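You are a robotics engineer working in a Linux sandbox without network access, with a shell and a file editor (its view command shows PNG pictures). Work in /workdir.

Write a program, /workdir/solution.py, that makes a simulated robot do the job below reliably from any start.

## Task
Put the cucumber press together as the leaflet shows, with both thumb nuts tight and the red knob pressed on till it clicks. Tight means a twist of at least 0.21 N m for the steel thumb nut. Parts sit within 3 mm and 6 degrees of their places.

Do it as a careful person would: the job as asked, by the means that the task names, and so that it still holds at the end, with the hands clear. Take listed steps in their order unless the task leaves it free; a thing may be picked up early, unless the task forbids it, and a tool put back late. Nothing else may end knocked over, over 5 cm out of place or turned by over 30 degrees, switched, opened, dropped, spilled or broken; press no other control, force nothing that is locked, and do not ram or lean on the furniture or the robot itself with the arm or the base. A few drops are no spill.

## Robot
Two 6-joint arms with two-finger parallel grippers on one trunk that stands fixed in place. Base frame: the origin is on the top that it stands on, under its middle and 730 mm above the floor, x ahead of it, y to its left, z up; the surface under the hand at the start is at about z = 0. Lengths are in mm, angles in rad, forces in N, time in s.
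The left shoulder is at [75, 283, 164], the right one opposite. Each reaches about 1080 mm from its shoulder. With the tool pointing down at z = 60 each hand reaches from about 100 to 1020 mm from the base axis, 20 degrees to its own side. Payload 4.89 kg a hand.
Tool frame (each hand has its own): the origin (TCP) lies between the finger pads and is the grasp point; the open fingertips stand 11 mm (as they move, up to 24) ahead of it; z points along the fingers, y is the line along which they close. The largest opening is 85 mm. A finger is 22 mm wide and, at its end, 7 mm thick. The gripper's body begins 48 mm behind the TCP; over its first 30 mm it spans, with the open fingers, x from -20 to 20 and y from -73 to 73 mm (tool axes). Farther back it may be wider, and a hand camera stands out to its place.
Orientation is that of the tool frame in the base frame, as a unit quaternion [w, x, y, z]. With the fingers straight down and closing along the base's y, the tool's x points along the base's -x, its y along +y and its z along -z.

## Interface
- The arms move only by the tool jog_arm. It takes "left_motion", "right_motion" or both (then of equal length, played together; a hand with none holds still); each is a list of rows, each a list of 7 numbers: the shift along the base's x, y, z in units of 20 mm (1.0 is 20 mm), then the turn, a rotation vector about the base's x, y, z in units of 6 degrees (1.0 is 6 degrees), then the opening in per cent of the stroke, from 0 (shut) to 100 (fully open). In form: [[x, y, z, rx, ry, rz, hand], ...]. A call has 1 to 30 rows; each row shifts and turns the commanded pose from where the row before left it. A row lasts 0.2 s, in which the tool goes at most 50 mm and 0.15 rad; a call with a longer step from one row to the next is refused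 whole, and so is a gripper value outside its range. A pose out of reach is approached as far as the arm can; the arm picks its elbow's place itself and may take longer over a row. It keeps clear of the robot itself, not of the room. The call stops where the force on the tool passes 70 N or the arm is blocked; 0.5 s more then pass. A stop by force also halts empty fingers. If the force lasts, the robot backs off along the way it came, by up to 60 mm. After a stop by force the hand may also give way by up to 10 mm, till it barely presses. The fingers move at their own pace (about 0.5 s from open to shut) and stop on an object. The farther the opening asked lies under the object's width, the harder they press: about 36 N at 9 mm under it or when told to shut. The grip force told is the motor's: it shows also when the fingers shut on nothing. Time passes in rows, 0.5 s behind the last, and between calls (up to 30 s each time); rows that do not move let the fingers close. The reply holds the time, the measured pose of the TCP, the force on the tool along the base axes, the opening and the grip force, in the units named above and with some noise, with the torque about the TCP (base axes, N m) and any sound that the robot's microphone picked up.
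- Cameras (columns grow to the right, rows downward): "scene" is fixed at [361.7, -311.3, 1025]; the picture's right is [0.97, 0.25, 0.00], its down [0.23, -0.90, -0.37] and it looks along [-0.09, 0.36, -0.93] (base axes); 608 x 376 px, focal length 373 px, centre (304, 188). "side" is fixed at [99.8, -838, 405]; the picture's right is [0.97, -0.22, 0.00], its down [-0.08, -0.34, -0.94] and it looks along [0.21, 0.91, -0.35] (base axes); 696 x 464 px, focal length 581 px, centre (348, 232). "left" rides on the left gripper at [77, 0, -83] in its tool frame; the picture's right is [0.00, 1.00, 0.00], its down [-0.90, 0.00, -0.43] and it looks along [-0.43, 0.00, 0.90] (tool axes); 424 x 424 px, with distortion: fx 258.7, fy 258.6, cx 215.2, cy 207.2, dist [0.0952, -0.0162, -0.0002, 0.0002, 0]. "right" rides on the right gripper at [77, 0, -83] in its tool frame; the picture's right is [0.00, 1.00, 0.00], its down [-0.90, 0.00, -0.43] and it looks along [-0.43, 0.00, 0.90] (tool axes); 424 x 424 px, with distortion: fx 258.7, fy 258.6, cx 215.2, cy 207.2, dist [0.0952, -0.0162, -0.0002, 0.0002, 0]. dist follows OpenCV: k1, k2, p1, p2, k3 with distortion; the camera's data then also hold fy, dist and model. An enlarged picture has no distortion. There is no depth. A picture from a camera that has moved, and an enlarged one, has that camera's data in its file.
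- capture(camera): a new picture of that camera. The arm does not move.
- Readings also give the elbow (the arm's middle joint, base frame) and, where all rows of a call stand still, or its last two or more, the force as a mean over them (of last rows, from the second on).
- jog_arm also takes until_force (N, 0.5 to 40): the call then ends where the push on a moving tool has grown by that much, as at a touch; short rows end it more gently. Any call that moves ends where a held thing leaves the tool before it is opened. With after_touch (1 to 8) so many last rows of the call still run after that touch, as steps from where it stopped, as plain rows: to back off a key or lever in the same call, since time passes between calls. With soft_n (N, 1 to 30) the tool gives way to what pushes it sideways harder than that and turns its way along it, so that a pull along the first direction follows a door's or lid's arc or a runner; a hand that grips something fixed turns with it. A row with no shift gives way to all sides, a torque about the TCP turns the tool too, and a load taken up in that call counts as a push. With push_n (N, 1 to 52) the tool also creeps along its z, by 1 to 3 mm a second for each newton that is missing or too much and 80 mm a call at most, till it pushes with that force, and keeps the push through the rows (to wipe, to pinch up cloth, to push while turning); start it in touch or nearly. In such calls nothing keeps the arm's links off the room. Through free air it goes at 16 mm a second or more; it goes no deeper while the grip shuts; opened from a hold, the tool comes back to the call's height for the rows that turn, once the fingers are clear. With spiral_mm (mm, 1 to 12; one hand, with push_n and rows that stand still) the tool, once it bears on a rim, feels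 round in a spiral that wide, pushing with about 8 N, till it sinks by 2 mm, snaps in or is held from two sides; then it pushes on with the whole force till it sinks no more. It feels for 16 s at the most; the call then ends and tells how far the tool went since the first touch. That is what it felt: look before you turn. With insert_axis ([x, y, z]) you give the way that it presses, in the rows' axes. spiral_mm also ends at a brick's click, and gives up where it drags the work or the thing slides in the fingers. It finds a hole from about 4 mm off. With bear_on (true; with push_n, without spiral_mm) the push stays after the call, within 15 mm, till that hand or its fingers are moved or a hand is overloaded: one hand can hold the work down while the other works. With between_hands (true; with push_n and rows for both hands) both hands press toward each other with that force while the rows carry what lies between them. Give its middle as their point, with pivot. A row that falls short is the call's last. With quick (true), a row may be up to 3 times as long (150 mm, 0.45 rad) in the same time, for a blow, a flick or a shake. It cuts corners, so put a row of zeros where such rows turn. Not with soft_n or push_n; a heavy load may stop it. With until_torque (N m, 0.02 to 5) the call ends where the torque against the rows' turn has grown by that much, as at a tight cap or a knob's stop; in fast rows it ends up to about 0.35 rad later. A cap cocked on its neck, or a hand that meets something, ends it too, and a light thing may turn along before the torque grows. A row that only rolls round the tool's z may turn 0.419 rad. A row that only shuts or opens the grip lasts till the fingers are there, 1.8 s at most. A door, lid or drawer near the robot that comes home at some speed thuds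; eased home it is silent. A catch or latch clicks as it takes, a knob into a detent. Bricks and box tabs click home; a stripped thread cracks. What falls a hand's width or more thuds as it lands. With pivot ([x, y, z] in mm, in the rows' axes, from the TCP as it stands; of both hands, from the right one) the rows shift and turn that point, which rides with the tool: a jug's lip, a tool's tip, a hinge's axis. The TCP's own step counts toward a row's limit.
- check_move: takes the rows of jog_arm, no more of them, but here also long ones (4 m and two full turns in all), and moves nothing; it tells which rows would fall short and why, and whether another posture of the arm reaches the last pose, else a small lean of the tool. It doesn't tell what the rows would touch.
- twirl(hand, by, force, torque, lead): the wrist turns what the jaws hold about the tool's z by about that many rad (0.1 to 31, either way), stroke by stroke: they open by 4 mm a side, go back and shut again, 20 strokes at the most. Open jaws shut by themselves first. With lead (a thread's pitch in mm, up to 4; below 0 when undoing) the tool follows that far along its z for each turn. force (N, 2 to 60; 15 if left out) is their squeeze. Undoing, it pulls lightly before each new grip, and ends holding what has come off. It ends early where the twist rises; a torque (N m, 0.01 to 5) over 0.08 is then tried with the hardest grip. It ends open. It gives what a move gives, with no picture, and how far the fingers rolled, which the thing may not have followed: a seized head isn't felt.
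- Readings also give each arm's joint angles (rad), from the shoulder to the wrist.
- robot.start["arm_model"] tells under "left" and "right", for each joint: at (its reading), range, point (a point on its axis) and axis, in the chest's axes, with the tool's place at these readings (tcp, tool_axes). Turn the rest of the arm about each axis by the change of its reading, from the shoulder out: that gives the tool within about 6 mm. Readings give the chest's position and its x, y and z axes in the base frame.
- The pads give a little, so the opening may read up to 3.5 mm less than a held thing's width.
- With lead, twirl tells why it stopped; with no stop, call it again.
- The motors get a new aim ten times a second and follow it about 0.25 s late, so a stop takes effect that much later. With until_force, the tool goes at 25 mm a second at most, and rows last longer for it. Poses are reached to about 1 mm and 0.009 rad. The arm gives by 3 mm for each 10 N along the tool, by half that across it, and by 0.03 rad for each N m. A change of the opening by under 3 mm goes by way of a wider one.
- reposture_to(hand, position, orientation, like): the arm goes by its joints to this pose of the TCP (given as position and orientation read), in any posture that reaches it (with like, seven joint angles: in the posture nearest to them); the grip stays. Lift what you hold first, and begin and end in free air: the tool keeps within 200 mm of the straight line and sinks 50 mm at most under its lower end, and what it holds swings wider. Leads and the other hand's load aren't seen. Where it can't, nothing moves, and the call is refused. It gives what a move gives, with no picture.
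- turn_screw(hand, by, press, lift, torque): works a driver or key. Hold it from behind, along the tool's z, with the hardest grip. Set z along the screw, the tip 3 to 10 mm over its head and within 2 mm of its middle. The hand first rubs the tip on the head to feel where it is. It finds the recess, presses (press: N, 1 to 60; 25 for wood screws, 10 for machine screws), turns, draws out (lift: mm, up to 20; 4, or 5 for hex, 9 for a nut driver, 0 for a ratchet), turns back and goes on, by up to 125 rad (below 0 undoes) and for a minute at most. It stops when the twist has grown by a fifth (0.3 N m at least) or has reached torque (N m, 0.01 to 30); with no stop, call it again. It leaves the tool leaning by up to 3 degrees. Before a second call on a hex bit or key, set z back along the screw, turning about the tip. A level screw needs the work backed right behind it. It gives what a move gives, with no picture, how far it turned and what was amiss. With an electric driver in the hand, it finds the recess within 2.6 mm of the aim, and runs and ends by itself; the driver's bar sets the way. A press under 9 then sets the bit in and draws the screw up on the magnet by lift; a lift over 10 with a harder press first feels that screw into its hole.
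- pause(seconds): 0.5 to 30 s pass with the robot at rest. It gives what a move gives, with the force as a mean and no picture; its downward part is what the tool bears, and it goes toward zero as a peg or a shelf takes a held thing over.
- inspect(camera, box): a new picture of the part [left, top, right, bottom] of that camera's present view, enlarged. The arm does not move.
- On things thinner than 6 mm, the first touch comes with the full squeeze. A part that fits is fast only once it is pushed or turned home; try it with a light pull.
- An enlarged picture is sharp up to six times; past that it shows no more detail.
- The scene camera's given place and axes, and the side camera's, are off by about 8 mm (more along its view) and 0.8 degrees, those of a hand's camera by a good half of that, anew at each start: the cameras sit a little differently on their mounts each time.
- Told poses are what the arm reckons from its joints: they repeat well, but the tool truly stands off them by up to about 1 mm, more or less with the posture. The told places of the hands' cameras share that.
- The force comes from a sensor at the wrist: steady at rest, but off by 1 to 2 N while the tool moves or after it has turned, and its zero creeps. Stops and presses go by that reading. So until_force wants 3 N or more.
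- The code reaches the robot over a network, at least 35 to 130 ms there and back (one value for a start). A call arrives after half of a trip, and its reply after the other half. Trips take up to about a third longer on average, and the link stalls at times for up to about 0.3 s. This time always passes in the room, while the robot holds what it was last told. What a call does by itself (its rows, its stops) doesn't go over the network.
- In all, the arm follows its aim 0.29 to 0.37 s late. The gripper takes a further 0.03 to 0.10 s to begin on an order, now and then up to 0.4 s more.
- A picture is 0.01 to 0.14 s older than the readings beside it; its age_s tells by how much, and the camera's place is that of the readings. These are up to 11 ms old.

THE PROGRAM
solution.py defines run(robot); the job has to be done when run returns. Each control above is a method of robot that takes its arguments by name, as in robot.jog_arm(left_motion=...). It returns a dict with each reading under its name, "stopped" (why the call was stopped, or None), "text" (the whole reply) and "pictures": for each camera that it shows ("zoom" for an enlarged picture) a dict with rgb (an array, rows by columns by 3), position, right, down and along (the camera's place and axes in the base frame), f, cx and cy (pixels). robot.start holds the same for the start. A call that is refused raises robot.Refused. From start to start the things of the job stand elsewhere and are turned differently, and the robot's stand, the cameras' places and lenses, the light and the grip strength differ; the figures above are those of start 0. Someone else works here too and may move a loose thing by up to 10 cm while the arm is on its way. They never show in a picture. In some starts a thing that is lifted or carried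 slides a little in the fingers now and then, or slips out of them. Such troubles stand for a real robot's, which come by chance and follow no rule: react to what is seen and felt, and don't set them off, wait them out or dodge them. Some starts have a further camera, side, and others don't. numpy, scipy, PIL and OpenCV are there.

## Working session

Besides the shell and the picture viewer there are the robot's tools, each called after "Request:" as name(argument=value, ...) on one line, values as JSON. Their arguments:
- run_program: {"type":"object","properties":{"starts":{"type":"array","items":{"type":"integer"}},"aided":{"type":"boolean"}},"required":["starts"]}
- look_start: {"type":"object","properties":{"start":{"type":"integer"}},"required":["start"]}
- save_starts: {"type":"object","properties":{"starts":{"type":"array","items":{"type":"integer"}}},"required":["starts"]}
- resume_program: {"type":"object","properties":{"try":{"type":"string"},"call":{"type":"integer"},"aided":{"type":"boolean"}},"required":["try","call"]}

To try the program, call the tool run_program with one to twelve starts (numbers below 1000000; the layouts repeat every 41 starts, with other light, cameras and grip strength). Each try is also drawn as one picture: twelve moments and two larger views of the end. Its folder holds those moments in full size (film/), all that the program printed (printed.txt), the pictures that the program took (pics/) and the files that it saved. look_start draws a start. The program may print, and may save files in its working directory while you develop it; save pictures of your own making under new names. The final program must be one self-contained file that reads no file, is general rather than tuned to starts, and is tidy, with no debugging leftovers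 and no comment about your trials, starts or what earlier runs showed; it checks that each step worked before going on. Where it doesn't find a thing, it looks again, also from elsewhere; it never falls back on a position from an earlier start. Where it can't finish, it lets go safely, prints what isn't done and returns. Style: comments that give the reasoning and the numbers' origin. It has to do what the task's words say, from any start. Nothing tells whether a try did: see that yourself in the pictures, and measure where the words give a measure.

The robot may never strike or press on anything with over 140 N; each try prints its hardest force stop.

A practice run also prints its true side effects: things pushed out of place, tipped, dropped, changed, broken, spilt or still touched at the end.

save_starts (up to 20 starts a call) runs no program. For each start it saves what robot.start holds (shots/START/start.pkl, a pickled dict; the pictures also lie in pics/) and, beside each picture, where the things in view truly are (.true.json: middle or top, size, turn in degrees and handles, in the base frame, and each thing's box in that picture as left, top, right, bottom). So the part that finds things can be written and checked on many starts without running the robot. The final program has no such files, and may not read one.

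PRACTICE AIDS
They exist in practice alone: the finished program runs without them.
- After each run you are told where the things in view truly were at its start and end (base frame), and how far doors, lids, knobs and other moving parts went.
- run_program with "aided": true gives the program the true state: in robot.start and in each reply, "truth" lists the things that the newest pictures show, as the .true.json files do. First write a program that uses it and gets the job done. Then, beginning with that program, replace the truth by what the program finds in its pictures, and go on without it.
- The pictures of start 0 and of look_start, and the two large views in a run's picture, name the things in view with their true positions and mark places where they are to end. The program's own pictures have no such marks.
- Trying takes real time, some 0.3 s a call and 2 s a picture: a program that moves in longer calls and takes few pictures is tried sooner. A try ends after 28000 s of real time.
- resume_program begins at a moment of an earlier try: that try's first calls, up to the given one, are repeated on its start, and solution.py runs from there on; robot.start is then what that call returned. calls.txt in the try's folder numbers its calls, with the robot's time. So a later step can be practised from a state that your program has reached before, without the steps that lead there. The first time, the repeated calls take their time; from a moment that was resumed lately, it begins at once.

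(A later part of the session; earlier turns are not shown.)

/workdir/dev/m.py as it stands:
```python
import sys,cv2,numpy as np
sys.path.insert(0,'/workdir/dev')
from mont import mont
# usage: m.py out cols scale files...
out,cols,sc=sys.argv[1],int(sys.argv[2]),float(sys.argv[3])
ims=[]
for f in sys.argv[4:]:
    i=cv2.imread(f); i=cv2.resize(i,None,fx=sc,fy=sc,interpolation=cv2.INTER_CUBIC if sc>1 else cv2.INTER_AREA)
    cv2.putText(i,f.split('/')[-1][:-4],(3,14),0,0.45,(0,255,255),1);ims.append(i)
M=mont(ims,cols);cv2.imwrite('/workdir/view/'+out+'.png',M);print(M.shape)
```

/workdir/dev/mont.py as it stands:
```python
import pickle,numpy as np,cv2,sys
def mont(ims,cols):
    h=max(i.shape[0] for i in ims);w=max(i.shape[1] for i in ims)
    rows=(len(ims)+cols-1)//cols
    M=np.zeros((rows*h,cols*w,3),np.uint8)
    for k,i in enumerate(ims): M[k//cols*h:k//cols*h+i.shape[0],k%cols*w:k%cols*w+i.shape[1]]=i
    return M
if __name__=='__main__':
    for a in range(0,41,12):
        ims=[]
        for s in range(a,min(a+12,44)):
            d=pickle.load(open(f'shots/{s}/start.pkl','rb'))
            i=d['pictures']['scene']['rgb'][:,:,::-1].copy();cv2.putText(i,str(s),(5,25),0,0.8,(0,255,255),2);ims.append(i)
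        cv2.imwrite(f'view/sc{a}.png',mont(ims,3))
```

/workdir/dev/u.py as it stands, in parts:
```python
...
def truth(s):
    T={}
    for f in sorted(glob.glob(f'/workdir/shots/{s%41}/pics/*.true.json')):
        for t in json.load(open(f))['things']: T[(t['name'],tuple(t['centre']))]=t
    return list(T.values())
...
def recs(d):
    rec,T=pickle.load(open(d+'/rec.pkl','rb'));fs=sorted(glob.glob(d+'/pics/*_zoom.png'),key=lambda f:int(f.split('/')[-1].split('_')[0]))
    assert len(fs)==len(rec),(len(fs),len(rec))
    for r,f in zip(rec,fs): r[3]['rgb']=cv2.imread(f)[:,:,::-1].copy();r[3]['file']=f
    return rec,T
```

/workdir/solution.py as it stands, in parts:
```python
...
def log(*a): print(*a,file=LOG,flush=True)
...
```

View /workdir/view/a.png

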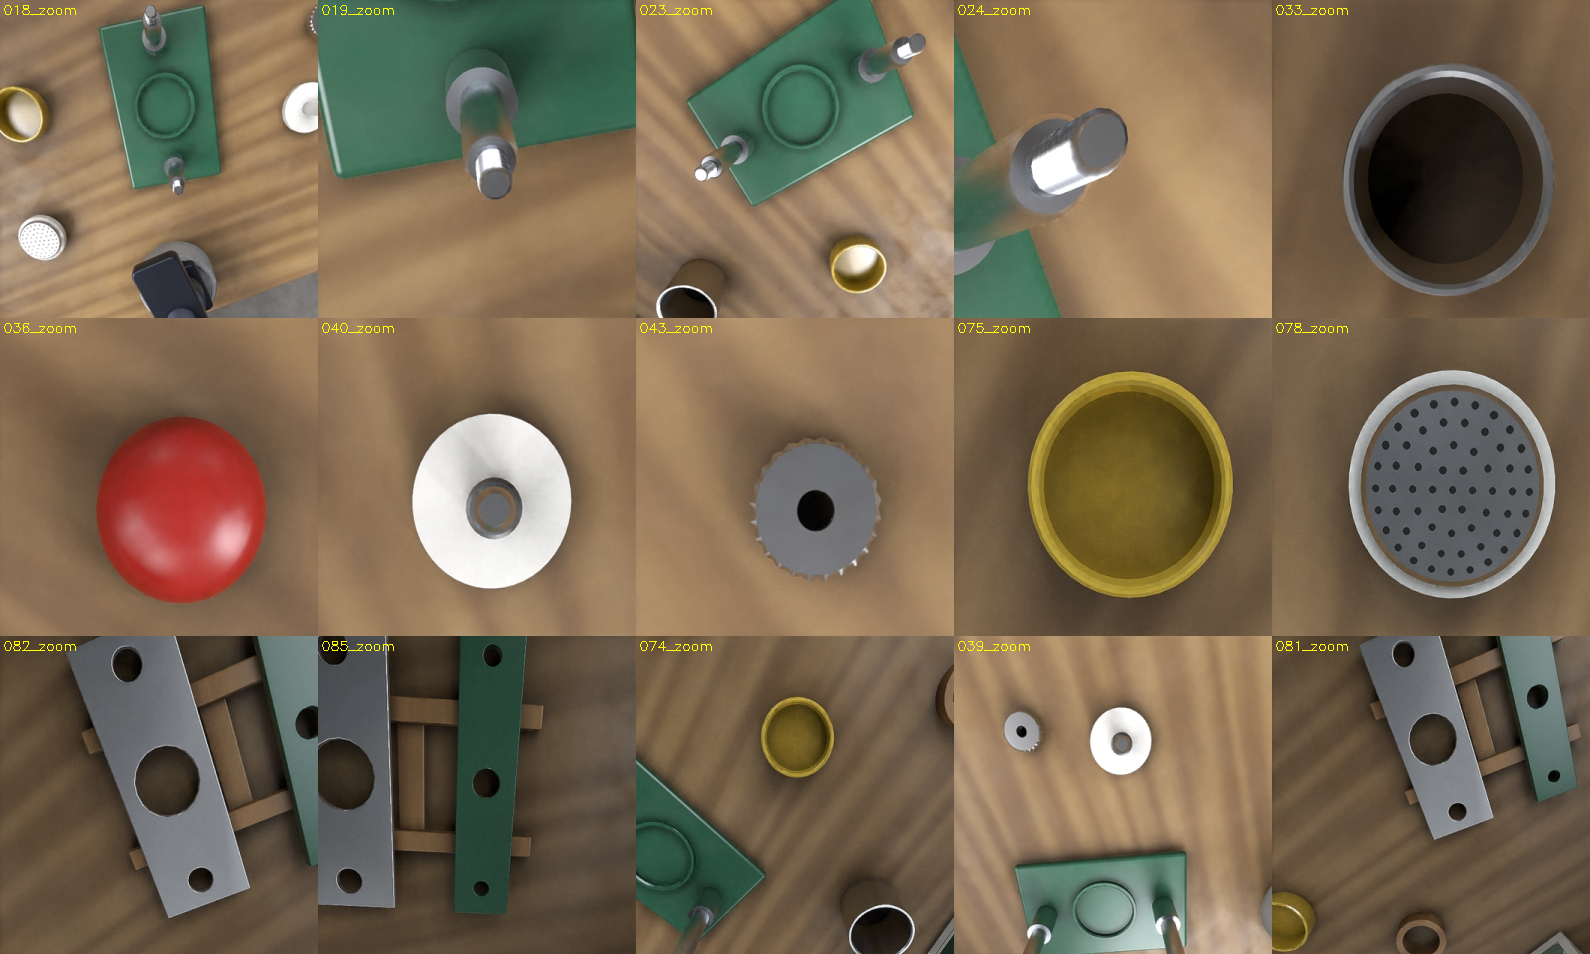

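```bash
cd /workdir && d=runs/010_start30/pics; ls $d/*_left.png $d/*_right.png | sort | tr '\n' ' ' | sed "s#$d/##g"; python3 dev/m.py a 6 0.62 $(ls $d/*_left.png $d/*_right.png | sort | tail -n +3 | head -30)
python3 - <<'E'
import sys;sys.path.insert(0,'/workdir/dev')
from u import *
for s in range(41):
    T=truth(s);b=[t for t in T if t['name']=='press base'][0];y=[t for t in T if t['name']=='press yoke']
    caps=[t['centre'] for t in T if t['name']=='cell cap']
    out=[]
    for t in T:
        n=t['name'].split()[-1]
        if n not in('cup','shelf','funnel','barrel','plunger','yoke','nut','knob'):continue
        c=np.array(t['centre'][:2]);dl=np.linalg.norm(c-[60,420]);dr=np.linalg.norm(c-[60,-420])
        if dr<265 or dr>880: out.append('%s(%d,%d)L%d R%d'%(n,*c,dl,dr))
    print(s,'dy',caps[0][1]+465 if caps else None,'base',[int(v) for v in b['centre'][:2]],' '.join(out))
E
```

```text
000_left.png 000_right.png 007_right.png 009_right.png 012_right.png 014_right.png 029_left.png 033_left.png 037_left.png 054_left.png 059_left.png 064_left.png 080_left.png 092_left.png 096_left.png 112_right.png 123_right.png 127_right.png 142_right.png 145_right.png 150_right.png 165_left.png 170_left.png 174_left.png 189_right.png 193_right.png 206_right.png 221_right.png 224_right.png 237_right.png 252_right.png 255_right.png 263_right.png (1315, 1578, 3)
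0 dy 0.0 base [202, -75] plunger(134,-217)L641 R216 nut(207,-252)L687 R223 nut(247,-352)L794 R198
1 dy 0.0 base [284, -21] knob(213,-271)L707 R213
2 dy -50.0 base [371, -49] knob(248,-284)L728 R232
3 dy 0.0 base [252, 1] plunger(136,-182)L606 R249
4 dy -100.0 base [271, -161] barrel(272,-481)L925 R220 knob(223,-301)L739 R201
5 dy 0.0 base [424, 12] plunger(181,-207)L638 R244
6 dy None base [240, -50] plunger(190,-457)L886 R135
7 dy None base [173, -95] 
8 dy 0.0 base [386, -13] funnel(388,462)L330 R941
9 dy 0.0 base [212, 31] nut(267,-271)L721 R255 nut(125,-299)L721 R137
10 dy None base [210, 45] barrel(73,-159)L579 R261 knob(157,-238)L665 R206
11 dy -100.0 base [190, -58] nut(265,-415)L859 R205 knob(267,-265)L715 R258
12 dy None base [347, 3] shelf(318,437)L258 R894 barrel(89,-167)L587 R254 yoke(324,520)L282 R976
13 dy -100.0 base [160, -58] nut(241,-261)L704 R240 nut(166,-197)L626 R246 knob(238,-391)L830 R180
14 dy -50.0 base [158, -34] barrel(275,-342)L791 R228
15 dy 0.0 base [184, -184] nut(199,-361)L793 R151
16 dy None base [253, 30] nut(197,-276)L709 R198 nut(188,-330)L760 R156 knob(290,-309)L764 R255
17 dy 0.0 base [319, -45] knob(304,-353)L810 R253
18 dy -100.0 base [254, -112] barrel(77,-181)L601 R239 plunger(200,-335)L767 R163 nut(278,-367)L816 R224 nut(219,-440)L874 R160
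19 dy None base [174, -73] barrel(166,-246)L674 R203 nut(214,-412)L846 R154 nut(262,-502)L943 R218
20 dy -50.0 base [140, 25] barrel(229,-218)L660 R263 plunger(118,-306)L728 R127
21 dy -100.0 base [295, -123] barrel(257,-339)L784 R213 nut(227,-454)L889 R170
22 dy None base [322, 74] cup(343,422)L283 R888
23 dy -100.0 base [138, -109] barrel(292,-300)L756 R261 knob(230,-381)L818 R174
24 dy -100.0 base [294, -121] barrel(219,-278)L715 R213
25 dy None base [174, 64] 
26 dy -50.0 base [324, -26] plunger(121,-266)L688 R165 nut(207,-262)L697 R215
27 dy None base [375, 33] plunger(131,-232)L655 R200
28 dy 100.0 base [232, -21] yoke(278,462)L222 R908
29 dy 0.0 base [308, 6] barrel(238,-382)L821 R182 plunger(127,-205)L628 R225
30 dy -100.0 base [243, -108] nut(233,-220)L662 R264
31 dy None base [345, -18] nut(175,-190)L620 R257 nut(113,-251)L673 R177
32 dy -100.0 base [232, -99] plunger(229,-317)L756 R197 knob(257,-396)L839 R198
33 dy -100.0 base [372, -76] barrel(128,-224)L647 R207
34 dy -100.0 base [280, -111] barrel(257,-418)L860 R197 knob(225,-257)L696 R231
35 dy None base [210, 13] 
36 dy 0.0 base [152, -50] nut(164,-263)L690 R188
37 dy 0.0 base [290, 0] barrel(228,-309)L748 R201
38 dy -100.0 base [268, -95] nut(183,-313)L743 R163 knob(210,-428)L861 R150
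39 dy -100.0 base [160, -95] 
40 dy -100.0 base [181, -78] 
```

View /workdir/view/a.png

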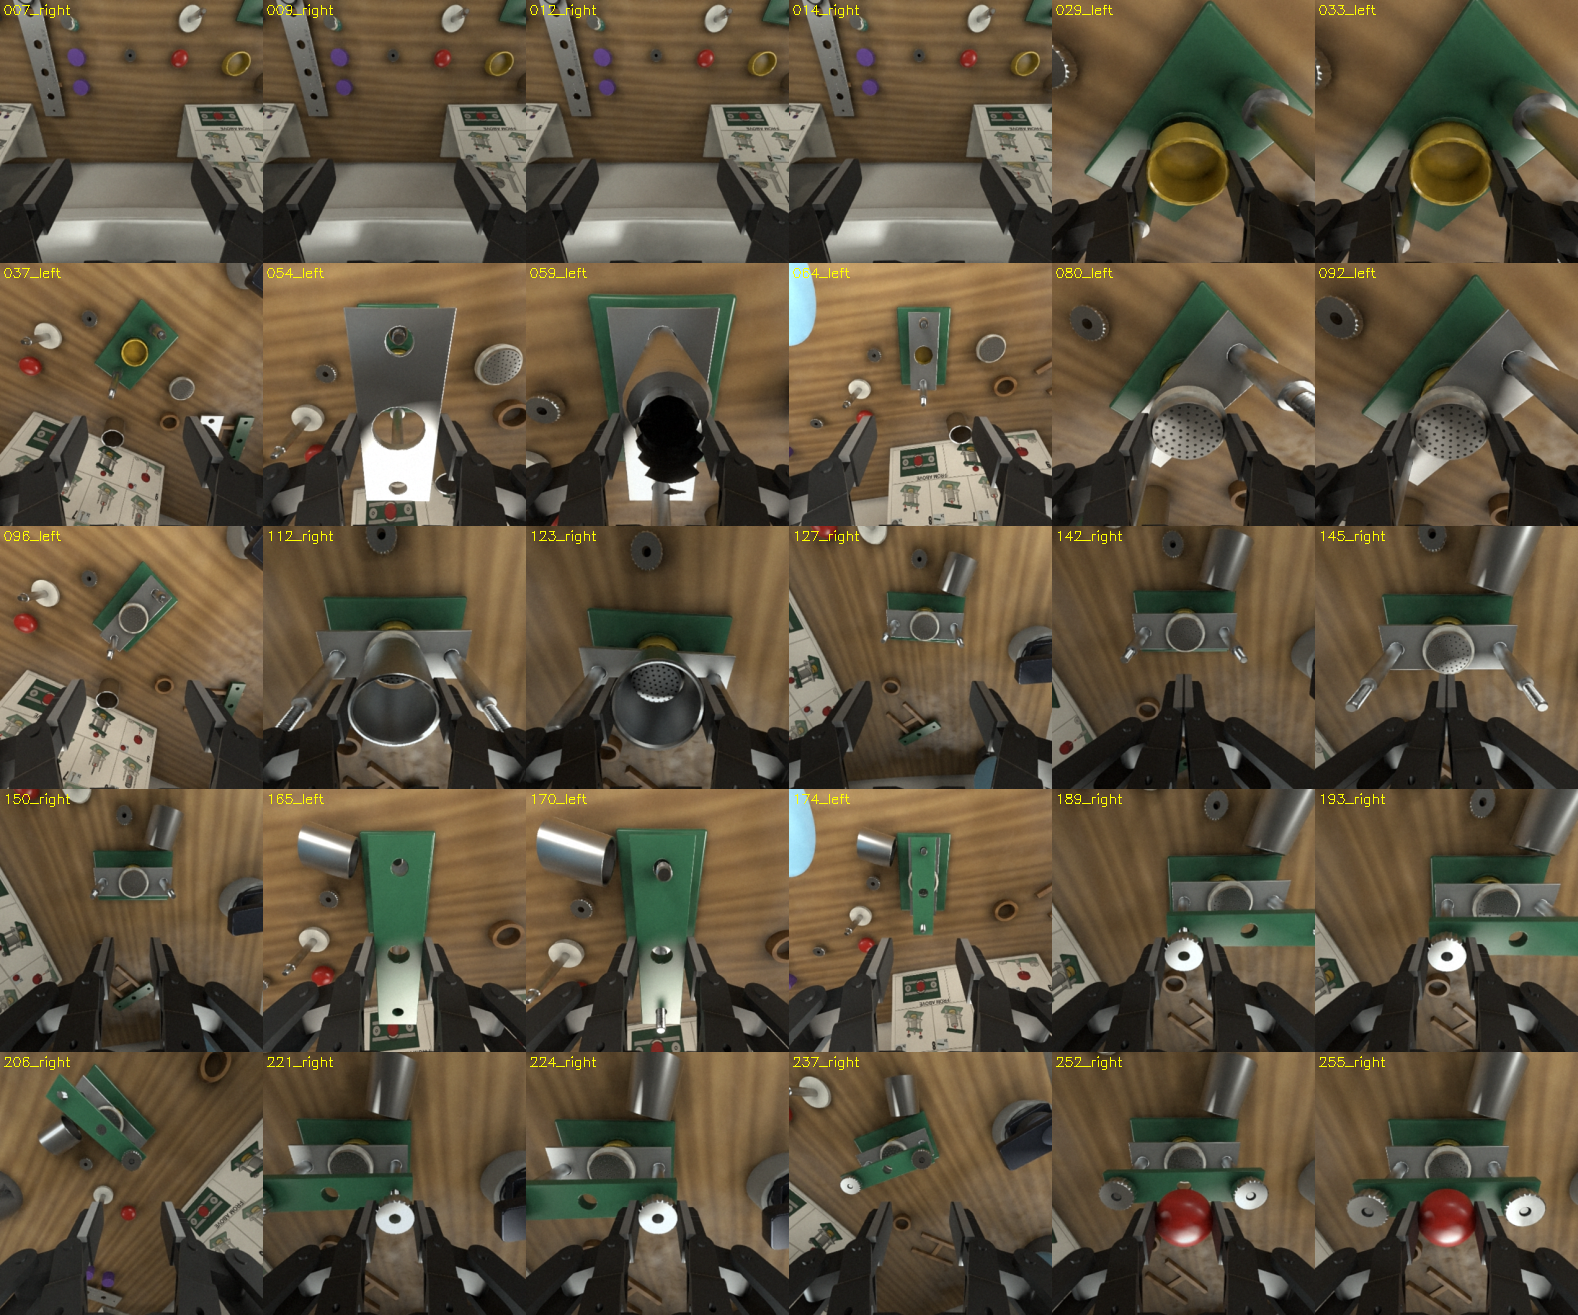

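```bash
cd /workdir
python3 - <<'E'
import sys;sys.path.insert(0,'/workdir/dev')
from u import *
from mont import mont
ims=[]
import pickle
fs=sorted(glob.glob('runs/008_start2/pics/*_zoom.png'))
for f in fs:
    i=cv2.imread(f);i=cv2.resize(i,None,fx=330/i.shape[0],fy=330/i.shape[0]);cv2.putText(i,f.split('/')[-1][:3],(3,14),0,0.5,(0,255,255),1);ims.append(i[:,:400])
cv2.imwrite('view/a.png',mont(ims,4))
E
```

```text
(no output)
```

View /workdir/view/a.png

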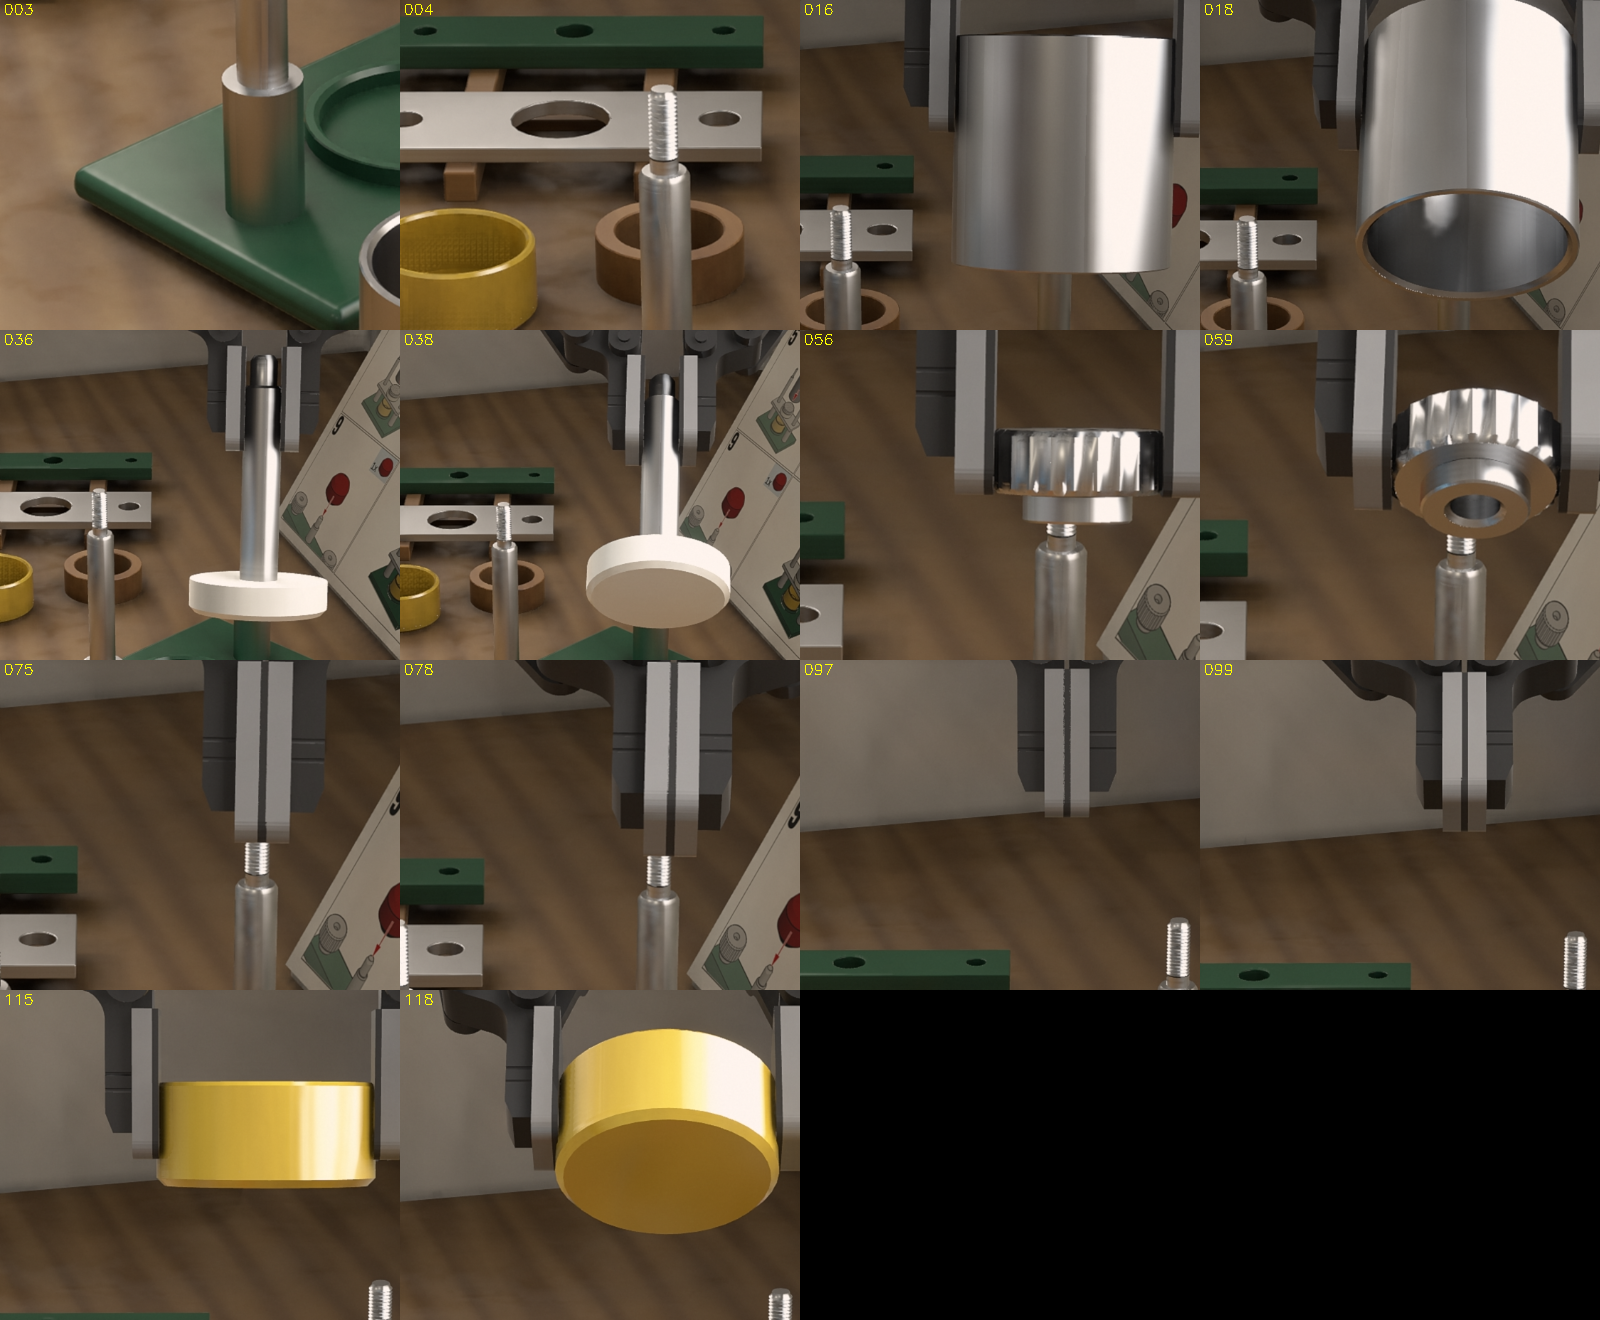

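```bash
mkdir -p /workdir/dev/src && cd /workdir/dev/src && cat > a_head.py <<'E'
"""Assemble the cucumber press."""
from dataclasses import dataclass, field

import cv2
import numpy as np
from scipy.optimize import least_squares
from scipy.spatial.transform import Rotation


# ---------------------------------------------------------------- geometry

def pose(place=(0, 0, 0), turn=(0, 0, 0)):
    """A 4 x 4 pose from a place and a rotation vector."""
    matrix = np.eye(4)
    matrix[:3, :3] = cv2.Rodrigues(np.array(turn, float))[0]
    matrix[:3, 3] = place
    return matrix


def upright(place, yaw=0.0):
    return pose(place, (0, 0, yaw))


def raised(frame, by):
    return pose((0, 0, by)) @ frame


def apply(frame, points):
    return np.asarray(points, float) @ frame[:3, :3].T + frame[:3, 3]


def turn_of(frame):
    return Rotation.from_matrix(frame[:3, :3]).as_rotvec()


def yaw_of(frame):
    """Heading of a frame, told by its y axis (for a tool, the line along which it closes)."""
    return np.arctan2(-frame[0, 1], frame[1, 1])


def tilt_of(frame):
    return np.arccos(np.clip(frame[2, 2], -1, 1))


def wrap(angle):
    return (angle + np.pi) % (2 * np.pi) - np.pi


def heading(angle):
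    return np.stack([np.cos(angle), np.sin(angle), np.zeros_like(angle)], -1)


def angles(count, span=2 * np.pi):
    return np.arange(count) * span / count


def grid(xs, ys, zs=(0,)):
    return np.stack(np.meshgrid(xs, ys, zs), -1).reshape(-1, 3).astype(float)


inv = np.linalg.inv
norm = np.linalg.norm


E
cat > b_parts.py <<'E'
# ------------------------------------------------------------------- parts

# Tints are weights on log R, log G, log B.
STEEL = (-0.65, 0.0, 1.0)
GREEN = (-1.0, 1.0, 0.0)
RED = (1.0, -1.0, 0.0)
YELLOW = (-0.3, 1.4, -1.0)
BRIGHT = (0.15, 0.2, 0.25)
DARK = (-0.15, -0.2, -0.25)
NOT_STEEL = (0.65, 0.0, -1.0)
NOT_GREEN = (1.0, -1.0, 0.0)


def rings(*circles, x=0.0):
    """Points on level circles, each given as (radius, height)."""
    return np.concatenate([r * heading(angles(48)) + (x, 0, z) for r, z in circles])


def slab(length, width, *heights):
    return grid((-length / 2, length / 2), (-width / 2, width / 2), heights)


@dataclass
class Part:
    name: str
    edges: list
    width: float
    height: float
    length: float = 0.0


POST = 60.0
BASE = Part('base', [(np.concatenate([slab(170, 106, 2, 10), slab(166, 110, 2, 10), slab(167, 107, 0, 12)]), GREEN)], 110, 153, 170)
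STUDS = [(rings((3.4, 153), x=x), STEEL) for x in (-POST, POST)]
CUP = Part('juice cup', [(rings((26, 0), (28, 2), (28, 25.5)), YELLOW)], 56, 26)
SHELF = Part('shelf', [(slab(152, 56, 6), STEEL), (rings((18.5, 6)), NOT_STEEL)]
             + [(rings((7.75, 6), x=x), NOT_STEEL) for x in (-POST, POST)], 56, 6, 152)
STRAINER = Part('strainer', [(rings((29, 16), (29, 26)), STEEL), (rings((24, 32)), STEEL)], 58, 32)
BARREL = Part('barrel', [(rings((28.7, 60)), STEEL), (rings((26, 58.5)), DARK)], 58, 60)
PLUNGER = Part('plunger', [(rings((25.5, 2), (25.5, 14)), STEEL)], 51, 94)
YOKE = Part('yoke', [(slab(152, 34, 0, 10), GREEN)], 34, 10, 152)
NUT = Part('thumb nut', [(rings((13.7, 16)), STEEL), (rings((4.3, 16)), DARK)], 30, 16)
KNOB = Part('knob', [(rings((18, 0), (21, 6), (21, 14), (18, 21), (10, 25)), RED)], 42, 26)


E
cat > c_vision.py <<'E'
# ------------------------------------------------------------------ vision

class Camera:
    """A hand camera; `mount` leads from the place it is told to have to its true one."""

    def __init__(self):
        self.mount = np.eye(4)


class View:
    """An enlarged (hence undistorted) picture with its camera's pose."""

    def __init__(self, picture, camera):
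        self.camera = camera
        self.told = pose(picture['position'])
        self.told[:3, :3] = np.transpose([picture[axis] for axis in ('right', 'down', 'along')])
        self.focal = picture['f']
        self.centre = np.array([picture['cx'], picture['cy']])
        # The 12 grey levels added keep the grain of dark areas from growing in the logarithm.
        self.log = np.log(np.asarray(picture['rgb'], np.float32) + 12)
        self.cache = {}

    @property
    def eye(self):
        return self.told @ self.camera.mount

    def project(self, points, mount=None):
        """Pixels of points in the base frame."""
        eye = self.eye if mount is None else self.told @ mount
        local = (points - eye[:3, 3]) @ eye[:3, :3]
        return self.centre + self.focal * local[..., :2] / np.maximum(local[..., 2:], 1)

    def scale(self, point):
        """Pixels to the millimetre at a point."""
        return self.focal / max((point - self.eye[:3, 3]) @ self.eye[:3, 2], 1)

    def shows(self, pixels, border=3):
        return ((pixels > border) & (pixels < np.array(self.log.shape[1::-1]) - 1 - border)).all(-1)

    def slope(self, tint, blur):
        """Gradient of a tint, scaled so that a sharp edge reads as the height of its step."""
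        if (tint, blur) not in self.cache:
            image = cv2.GaussianBlur(self.log @ np.float32(tint), (0, 0), blur)
            self.cache[tint, blur] = np.dstack(np.gradient(image)[::-1]) * np.float32(2.5 * np.hypot(blur, 1))
        return self.cache[tint, blur]

    def outline(self, points, count):
        """Evenly spread points on the convex outline of `points`, and its inward normals in the picture."""
        pixels = self.project(points)
        hull = cv2.convexHull(np.float32(pixels), returnPoints=False)[:, 0]
        hull = np.append(hull, hull[0])
        sides = np.diff(pixels[hull], axis=0)
        lengths = norm(sides, axis=1) + 1e-9
        ends = np.cumsum(lengths)
        along = (np.arange(count) + 0.5) / count * ends[-1]
        side = np.searchsorted(ends, along)
        rest = ((ends[side] - along) / lengths[side])[:, None]
        spread = rest * points[hull[side]] + (1 - rest) * points[hull[side + 1]]
        return spread, sides[side, ::-1] * (-1, 1) / lengths[side, None]


def sample(image, pixels):
    return cv2.remap(image, np.float32(pixels), None, cv2.INTER_LINEAR)


def trace(view, points, tint, reach):
    """Find a model outline in a picture, up to `reach` mm to either side of where it is expected."""
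    scale = view.scale(points.mean(0))
    points, normals = view.outline(points, 64)
    pixels = view.project(points)
    shown = view.shows(pixels)
    steps = np.linspace(-1, 1, 41) * max(reach * scale, 2.5)
    rise = (sample(view.slope(tint, 1.0), pixels[:, None] + steps[:, None] * normals[:, None])
            * normals[:, None]).sum(-1)
    peak = (rise[:, 1:-1] >= rise[:, :-2]) & (rise[:, 1:-1] > rise[:, 2:])
    nearness = 1 - 0.5 * (steps[1:-1] / steps[-1]) ** 2
    best = (rise[:, 1:-1] * peak * nearness).argmax(1) + 1
    before, top, after = (rise[np.arange(len(best)), best + k] for k in (-1, 0, 1))
    offset = steps[best] + (steps[1] - steps[0]) * np.clip((after - before) / (4 * top - 2 * (before + after) + 1e-9), -1, 1)
    weight = np.clip(top / 0.1 - 0.5, 0, 1) * shown * (top >= np.maximum(before, after))
    return Trace(view, points, normals, pixels + offset[:, None] * normals, weight, shown, max(0.3 * scale, 0.7))


@dataclass
class Trace:
    view: View
    points: np.ndarray
    normals: np.ndarray
    found: np.ndarray
    weight: np.ndarray
    shown: np.ndarray
    noise: float

    def misfit(self, motion=np.eye(4), mount=None):
        pixels = self.view.project(apply(motion, self.points), mount)
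        return ((pixels - self.found) * self.normals).sum(1) / self.noise

    def support(self):
        return (self.weight * (abs(self.misfit()) < 2.5)).sum() / max(self.shown.sum(), 32)


def fit(views, edges, guess, freedom, reaches=(6, 3, 1.5, 1.5), camera=None):
    """Move a model from `guess` until its edges lie on those in the pictures."""
    spread = np.array(list(freedom) + ([5, 5, 7, 0.01, 0.01, 0.01] if camera else []), float)
    free = spread > 0
    values = np.zeros(free.sum())

    def unpack(values):
        full = np.zeros(len(spread))
        full[free] = values * spread[free]
        return guess @ pose(full[:3], full[3:6]), pose(full[6:9], full[9:]) if camera else None

    placed = guess
    for reach in reaches:
        traces = [trace(view, apply(placed, points), tint, reach) for view in views for points, tint in edges]
        undo = inv(placed)

        def residuals(values):
            moved, mount = unpack(values)
            return np.concatenate([t.weight * t.misfit(moved @ undo, mount) for t in traces] + [values])

        values = least_squares(residuals, values, loss='cauchy', f_scale=reach / 1.5, max_nfev=12, x_scale='jac').x
        placed, mount = unpack(values)
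        if camera:
            camera.mount = mount
    support = [[trace(view, apply(placed, points), tint, 1.0).support() for points, tint in edges] for view in views]
    return placed, np.array(support)


def spot(view, part, lie, count=3):
    """The likeliest poses of a part that lies on the table as `lie` tells, coarsely."""
    tile, step = 64, 4
    shifts = grid(*[np.arange(-tile / 2, tile / 2, step)] * 2)
    tiles = grid(np.arange(-60, 660, tile), np.arange(-620, 660, tile))
    tiles = tiles[view.shows(view.project(tiles), 0)]
    blur = round(2.0 * view.focal / view.eye[2, 3], 1)
    ways = {}
    for _, tint in part.edges:
        slope = view.slope(tint, blur)
        ways[tint] = slope / (norm(slope, axis=2, keepdims=True) + 0.08)
    hits = []
    for middle in tiles:
        best = (-1, None)
        for yaw in angles(30, np.pi) if part.length else [0]:
            frame = upright(middle, yaw) @ lie
            score = 0
            for points, tint in part.edges[:2]:
                points, normals = view.outline(apply(frame, points), 24)
                score += (sample(ways[tint], view.project(points + shifts[:, None])) * normals).sum((1, 2))
            if score.max() > best[0]:
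                best = (score.max(), pose(shifts[score.argmax()]) @ frame)
        hits.append(best)
    return [frame for _, frame in sorted(hits, key=lambda hit: -hit[0])[:count]]


E
cd /workdir && cat > dev/build.py <<'E'
import glob,sys
def src(pat='*'): return ''.join(open(f).read() for f in sorted(glob.glob(f'/workdir/dev/src/{pat}.py')))
if __name__=='__main__':
    s=src()
    for f in sys.argv[1:]: s+='\n'+open(f).read()
    open('/workdir/solution.py','w').write(s);compile(s,'s','exec');print(s.count('\n'),'lines')
E
cat > dev/v.py <<'E'
import sys,time;sys.path.insert(0,'/workdir/dev')
from u import *
from mont import mont
from build import src
exec(src('[abc]_*'))
NAMES={'press base':BASE,'juice cup':CUP,'press shelf':SHELF,'strainer funnel':STRAINER,'press barrel':BARREL,'press plunger':PLUNGER,'press yoke':YOKE,'steel thumb nut':NUT,'palm knob':KNOB}
def tpose(t): return upright((*t['centre'][:2],t['foot_top_z'][0]),np.radians(t['yaw']))
def draw(view,edges,T,im=None,sc=1,col=(0,255,255)):
    if im is None: im=cv2.resize(np.uint8(np.exp(view.log)-11.5)[:,:,::-1],None,fx=sc,fy=sc,interpolation=cv2.INTER_CUBIC)
    for pts,tint in edges:
        p,n=view.outline(apply(T,pts),64)
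        for u in view.project(p):
            if abs(u).max()<5000: cv2.circle(im,tuple(np.int32(((u+.5)*sc-.5)*16).tolist()),10,col,-1,cv2.LINE_AA,4)
    return im
def label(im,t): cv2.putText(im,t,(3,14),0,0.45,(0,255,255),1);return im
E
cat > dev/t1.py <<'E'
from v import *
ims=[];M={}
for s in (0,4,6,8,9,12,16,19):
    rec,T=recs(f'/workdir/runs/011_start{s}');b=[t for t in T if t['name']=='press base'][0]
    for h in('right','left'):
        cam=Camera();V=[View(r[3],cam) for r in rec if r[1]==h and r[0]=='near:press base'];tips=[View(r[3],cam) for r in rec if r[1]==h and r[0]=='tip']
        t0=time.time()
        P,q=fit(V,BASE.edges,tpose(b),(20,20,0,0,0,.2),(12,6,3,1.5),cam)
        m1=cam.mount.copy()
        P,q=fit(V+tips,BASE.edges+STUDS,P,(20,20,0,0,0,.2),(3,1.5,1,1),cam)
        print(s,h,P[:3,3]-tpose(b)[:3,3],'%.2f'%np.degrees(wrap(yaw_of(P)-np.radians(b['yaw']))),m1[:3,3],cam.mount[:3,3],np.degrees(turn_of(cam.mount)),q[:3,0],q[3:,1:].max(1),'%.1fs'%(time.time()-t0))
        M[s,h]=cam.mount
        if h=='right' and s in(0,6,9): ims+=[draw(v,BASE.edges+STUDS,P,sc=.75) for v in V[1:2]+tips[:4]]
cv2.imwrite('/workdir/view/a.png',mont(ims,5));pickle.dump(M,open('/workdir/dev/mounts.pkl','wb'))
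E
cd dev && python3 t1.py
```

```text
0 right [0.52 0.38 0.  ] 0.90 [ -0.63  -1.38 -13.43] [ -1.84  -2.23 -12.09] [ 0.17  0.15 -1.51] [0.94 0.92 0.93] [0.78 0.89 0.79 1.   0.79 1.  ] 0.5s
0 left [0.81 1.05 0.  ] -0.31 [-4.01 -3.09 -1.36] [-2.84 -3.87 -1.08] [-0.18 -0.33  0.02] [0.93 0.98 0.94] [0.68 0.94 0.   0.84 0.71 0.  ] 0.5s
4 right [-2.14 -0.87  0.  ] -0.58 [  4.06   2.54 -11.34] [  1.72   4.36 -11.15] [ 0.31 -0.88  0.12] [0.75 0.76 0.78] [0.39 0.58 0.35 0.   0.63 0.41] 0.6s
4 left [-0.31 -0.67  0.  ] -0.67 [-2.15  0.39 -6.9 ] [ 0.94 -1.09 -0.79] [-0.34 -0.18 -0.12] [0.73 0.91 0.96] [0.34 0.77 0.45 0.57 0.   0.74] 0.5s
6 right [-0.91  1.08  0.  ] -13.43 [-6.6   3.67 -2.52] [-6.2   0.15 -3.67] [-0.19 -5.13 12.07] [0.92 0.97 0.96] [0.48 0.92 0.   1.   0.89 0.  ] 0.5s
6 left [-0.56  1.43  0.  ] 0.10 [-6.51 -2.76  1.59] [-5.48 -2.97  2.95] [ 0.08  0.2  -0.07] [0.9  0.88 0.88] [0.73 0.98 0.93 0.   0.77 0.91] 0.4s
8 right [ 1.02 -0.61  0.  ] -0.21 [-3.58 -0.9  -2.63] [-2.2  -1.36 -1.65] [0.06 0.27 0.31] [0.95 0.97 0.92] [0.52 0.88 0.   0.94 0.6  0.95] 0.4s
8 left [ 0.47 -0.14  0.  ] -0.08 [ 1.5   1.16 -1.64] [ 1.88  1.09 -0.51] [ 0.15 -0.19 -0.09] [0.94 0.92 0.96] [0.54 0.74 0.58 1.   0.54 0.  ] 0.3s
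9 right [-0.58  0.58  0.  ] -1.32 [-1.46  0.46 -3.71] [ 0.98 -1.44 -2.86] [-0.07 -0.72  0.06] [0.92 0.92 0.94] [0.75 0.91 0.   0.95 0.72 0.75] 0.6s
9 left [-0.64  0.87  0.  ] -0.52 [-7.16 10.35 -2.78] [-5.78  7.73 -2.53] [-0.78  0.17  0.2 ] [0.93 0.94 0.93] [0.66 0.91 0.   1.   0.7  0.  ] 0.4s
12 right [0.23 1.46 0.  ] -0.37 [-6.72  2.63 -6.23] [-4.56  2.21 -4.99] [0.19 0.29 0.08] [0.95 0.93 0.88] [0.97 0.64 0.86 0.   0.98 0.72] 0.3s
12 left [-0.59  0.22  0.  ] -0.44 [-5.34  0.5  -2.42] [-3.68  0.97 -0.07] [ 0.2  -0.32  0.03] [0.93 0.93 0.96] [0.84 0.49 0.97 0.72 0.   0.53] 0.4s
16 right [-0.13  0.97  0.  ] -0.47 [  1.52   0.55 -11.82] [  3.    -2.83 -10.96] [ 0.43 -0.41 -0.05] [0.91 0.98 0.86] [0.83 0.95 0.   0.87 0.75 0.98] 0.5s
16 left [ 0.18 -0.43  0.  ] -0.14 [ 1.46  5.31 -5.33] [ 0.72  4.32 -3.48] [ 0.16 -0.05 -0.04] [0.93 0.82 0.93] [0.77 0.95 0.8  0.97 0.82 0.  ] 0.4s
19 right [0.53 0.4  0.  ] -0.22 [ 3.63  1.48 -0.47] [3.15 0.9  0.3 ] [-0.2  -0.05  0.04] [0.95 0.95 0.92] [0.   0.86 0.97 0.69 0.86 0.  ] 0.5s
19 left [-0.03  0.73  0.  ] 0.01 [-0.48  1.62 -4.79] [ 0.37  1.32 -4.37] [ 0.41 -0.04 -0.17] [0.95 0.98 0.94] [0.84 0.77 0.98 0.   0.   0.81] 0.5s
```

View /workdir/view/a.png

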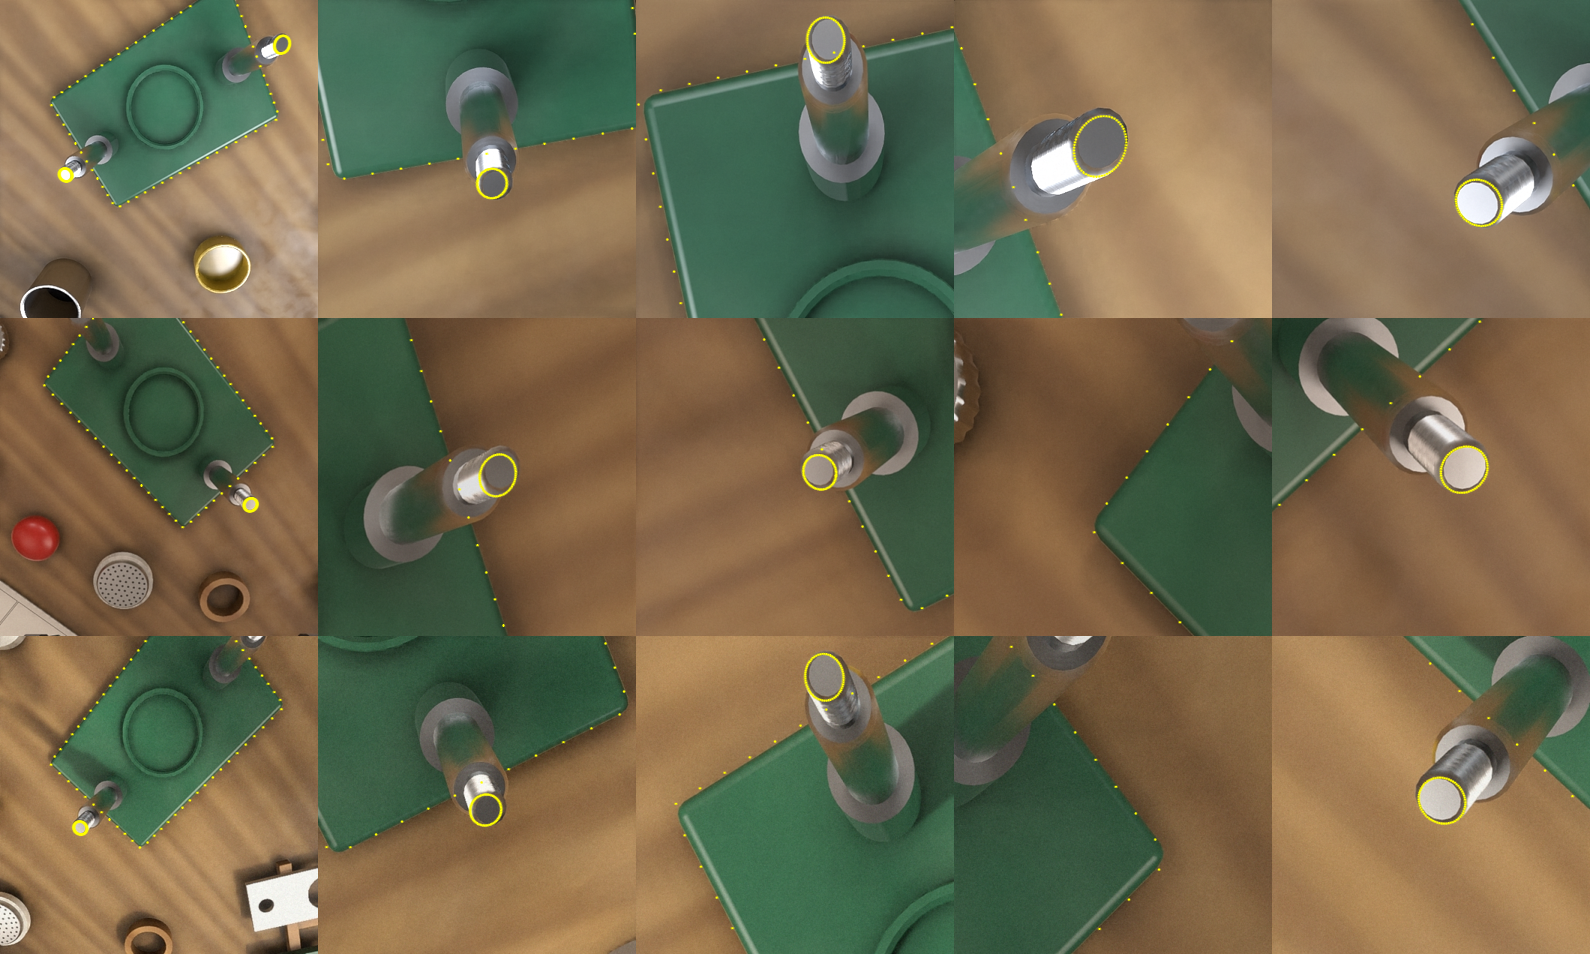

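```bash
cd /workdir/dev/src && python3 - <<'E'
import re
s=open('c_vision.py').read()
a=s.index('def trace(');b=s.index('def spot(')
s=s[:a]+'''class Trace:
    """A model outline and the edge found for it in one picture, up to `reach` mm to either side."""

    def __init__(self, view, points, tints, reach):
        scale = view.scale(points.mean(0))
        self.view = view
        self.points, self.normals = view.outline(points, 64)
        pixels = view.project(self.points)
        steps = np.linspace(-1, 1, 41) * max(reach * scale, 2.5)
        across = pixels[:, None] + steps[:, None] * self.normals[:, None]
        rise = np.max([(sample(view.slope(tint, 1.0), across) * self.normals[:, None]).sum(-1)
                       for tint in tints], 0)
        peaks = rise[:, 1:-1] * (rise[:, 1:-1] >= rise[:, :-2]) * (rise[:, 1:-1] > rise[:, 2:])
        best = (peaks * (1 - 0.5 * (steps[1:-1] / steps[-1]) ** 2)).argmax(1)
        each = np.arange(len(best))
        before, top, after = (rise[each, best + k] for k in range(3))
        between = np.clip((after - before) / (4 * top - 2 * (before + after) + 1e-9), -1, 1)
        self.found = pixels + (steps[best + 1] + between * (steps[1] - steps[0]))[:, None] * self.normals
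        self.shown = view.shows(pixels)
        # Wood grain makes steps of up to 0.05, a part's edge mostly over 0.15.
        self.weight = np.clip((peaks[each, best] - 0.05) / 0.1, 0, 1) * self.shown
        # The models are good to 0.3 mm, a found edge to 0.6 px.
        self.noise = max(0.3 * scale, 0.6)

    def misfit(self, motion=np.eye(4), mount=None):
        pixels = self.view.project(apply(motion, self.points), mount)
        return ((pixels - self.found) * self.normals).sum(1) / self.noise


def support(views, edges, frame):
    """The share of a model's visible edges that the pictures bear out."""
    traces = [Trace(view, apply(frame, points), tints, 1.0) for view in views for points, *tints in edges]
    seen = sum((trace.weight * (abs(trace.misfit()) < 2.5)).sum() for trace in traces)
    return seen / max(sum(trace.shown.sum() for trace in traces), 24 * len(edges))


def fit(views, edges, guess, freedom, reaches=(6, 3, 1.5, 1.5), camera=None):
    """Move a model from `guess` until its edges lie on those in the pictures."""
    spread = np.array([*freedom, *((5, 5, 8, 0.01, 0.01, 0.01) if camera else ())], float)
    basis = np.diag(spread)[spread > 0]
    values, unit = np.zeros(len(basis)), np.eye(len(basis))

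    def unpack(values):
        full = values @ basis
        return guess @ pose(full[:3], full[3:6]), pose(full[6:9], full[9:]) if camera else None

    def misfits(values):
        moved, mount = unpack(values)
        return np.concatenate([trace.misfit(moved @ inv(frame), mount) for trace in traces])

    frame = guess
    for reach in reaches:
        traces = [Trace(view, apply(frame, points), tints, reach) for view in views for points, *tints in edges]
        for softness in np.array([3, 1.5, 0.8, 0.8]) * reach:
            now = misfits(values)
            slopes = np.array([misfits(values + 1e-3 * nudge) - now for nudge in unit]) / 1e-3
            weighted = slopes * np.concatenate([trace.weight for trace in traces]) / (1 + (now / softness) ** 2) ** 2
            # Neighbouring edge points err alike, so ten of them count as one against the guess.
            values = values - np.linalg.solve(weighted @ slopes.T + 10 * unit, weighted @ now + 10 * values)
        frame, mount = unpack(values)
        if camera:
            camera.mount = mount
    return frame, support(views, edges, frame)


'''+s[b:]
s=s.replace("for _, tint in part.edges:","for _, tint, *_ in part.edges:").replace("for points, tint in part.edges[:2]:","for points, tint, *_ in part.edges[:2]:")
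open('c_vision.py','w').write(s)
E
cd .. && cat > t2.py <<'E'
from v import *
FLAT=(10,10,0,0,0,.2)
for s in (0,4,6,8,9,12,16,19):
    rec,T=recs(f'/workdir/runs/011_start{s}');b=[t for t in T if t['name']=='press base'][0]
    T=truth(s)
    cams={}
    for h in('right','left'):
        cam=cams[h]=Camera();V=[View(r[3],cam) for r in rec if r[1]==h and r[0].startswith(('near','tile'))]
        P,q=fit(V,BASE.edges,tpose(b),(20,20,0,0,0,.2),(12,6,3,1.5),cam)
    pickle.dump({h:c.mount for h,c in cams.items()},open(f'/workdir/runs/011_start{s}/mounts.pkl','wb'))
    V=[View(r[3],cams[r[1]]) for r in rec if r[0]=='tile']
    out=[];t0=time.time()
    for n,part in NAMES.items():
        tr=[np.array(t['centre'][:2]) for t in T if t['name']==n]
        z=12 if part in(SHELF,YOKE) else 0
        good=[0]*len(tr);bad=(0,None)
        for v in V:
            for f in spot(v,part,pose((0,0,z))):
                P,q=fit([v],part.edges,f,FLAT if part.length else FLAT[:5]+(0,))
                d=[norm(P[:2,3]-t) for t in tr]
                if min(d)<5: good[np.argmin(d)]=max(good[np.argmin(d)],q)
                elif q>bad[0]: bad=(q,P[:2,3])
        near=min(T,key=lambda t:norm(bad[1]-t['centre'][:2]))
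        out.append('%s %s/%.2f%s'%(n.split()[-1],','.join('%.2f'%g for g in good),bad[0],'(%s %d)'%(near['name'].split()[-1],norm(bad[1]-near['centre'][:2])) if bad[0]>min(good)-.15 else ''))
    print(s,' | '.join(out),'%.0fs'%(time.time()-t0),flush=True)
E
sed -i 's/^@dataclass$/@dataclass(eq=False)/' src/b_parts.py; python3 t2.py
```

```text
0 base 0.97/0.84(cap 119) | cup 0.77/0.30 | shelf 1.00/0.25 | funnel 0.69/0.58(plunger 11) | barrel 1.00/0.77 | plunger 0.94/0.84(funnel 9) | yoke 1.00/0.83 | nut 0.92,0.91/0.51 | knob 1.00/0.36 29s
4 base 1.00/0.68 | cup 0.89/1.00(cup 7) | shelf 0.60/0.61(shelf 5) | funnel 0.00/0.37(plunger 13) | barrel 0.79/0.66(base 26) | plunger 0.93/0.43 | yoke 1.00/1.00(yoke 5) | nut 0.47,0.66/0.60(yoke 63) | knob 1.00/0.65 27s
6 base 1.00/0.80 | cup 0.91/0.60 | shelf 0.98/0.31 | funnel 1.00/0.43 | barrel 0.99/0.49 | plunger 0.92/0.58 | yoke 1.00/0.66 | nut 0.81,0.78/0.78(funnel 119) | knob 1.00/0.48 31s
8 base 1.00/0.75 | cup 0.89/0.39 | shelf 0.71/0.42 | funnel 0.00/0.56(plunger 10) | barrel 0.98/0.60 | plunger 0.92/0.56 | yoke 1.00/0.90(yoke 20) | nut 0.84,0.94/0.55 | knob 1.00/0.53 31s
9 base 0.96/0.77 | cup 0.56/0.39 | shelf 0.70/0.26 | funnel 0.98/0.35 | barrel 0.91/0.48 | plunger 1.00/0.80 | yoke 1.00/0.74 | nut 0.95,0.85/0.51 | knob 1.00/0.37 31s
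12 base 0.77/0.81(barrel 312) | cup 0.84/0.32 | shelf 0.69/0.39 | funnel 0.63/0.49(nut 210) | barrel 0.98/0.74 | plunger 0.95/0.94(nut 216) | yoke 1.00/0.95(shelf 5) | nut 0.82,0.89/0.59 | knob 1.00/0.55 26s
16 base 1.00/0.84 | cup 0.88/0.33 | shelf 0.94/0.28 | funnel 1.00/0.44 | barrel 0.93/0.43 | plunger 1.00/0.83 | yoke 1.00/0.84 | nut 0.62,0.59/0.60(yoke 61) | knob 1.00/0.36 31s
19 base 0.97/0.67 | cup 0.89/0.36 | shelf 1.00/0.25 | funnel 0.88/0.55 | barrel 1.00/0.60 | plunger 1.00/0.75 | yoke 1.00/1.00(base 43) | nut 0.93,0.88/0.60 | knob 1.00/0.47 29s
```

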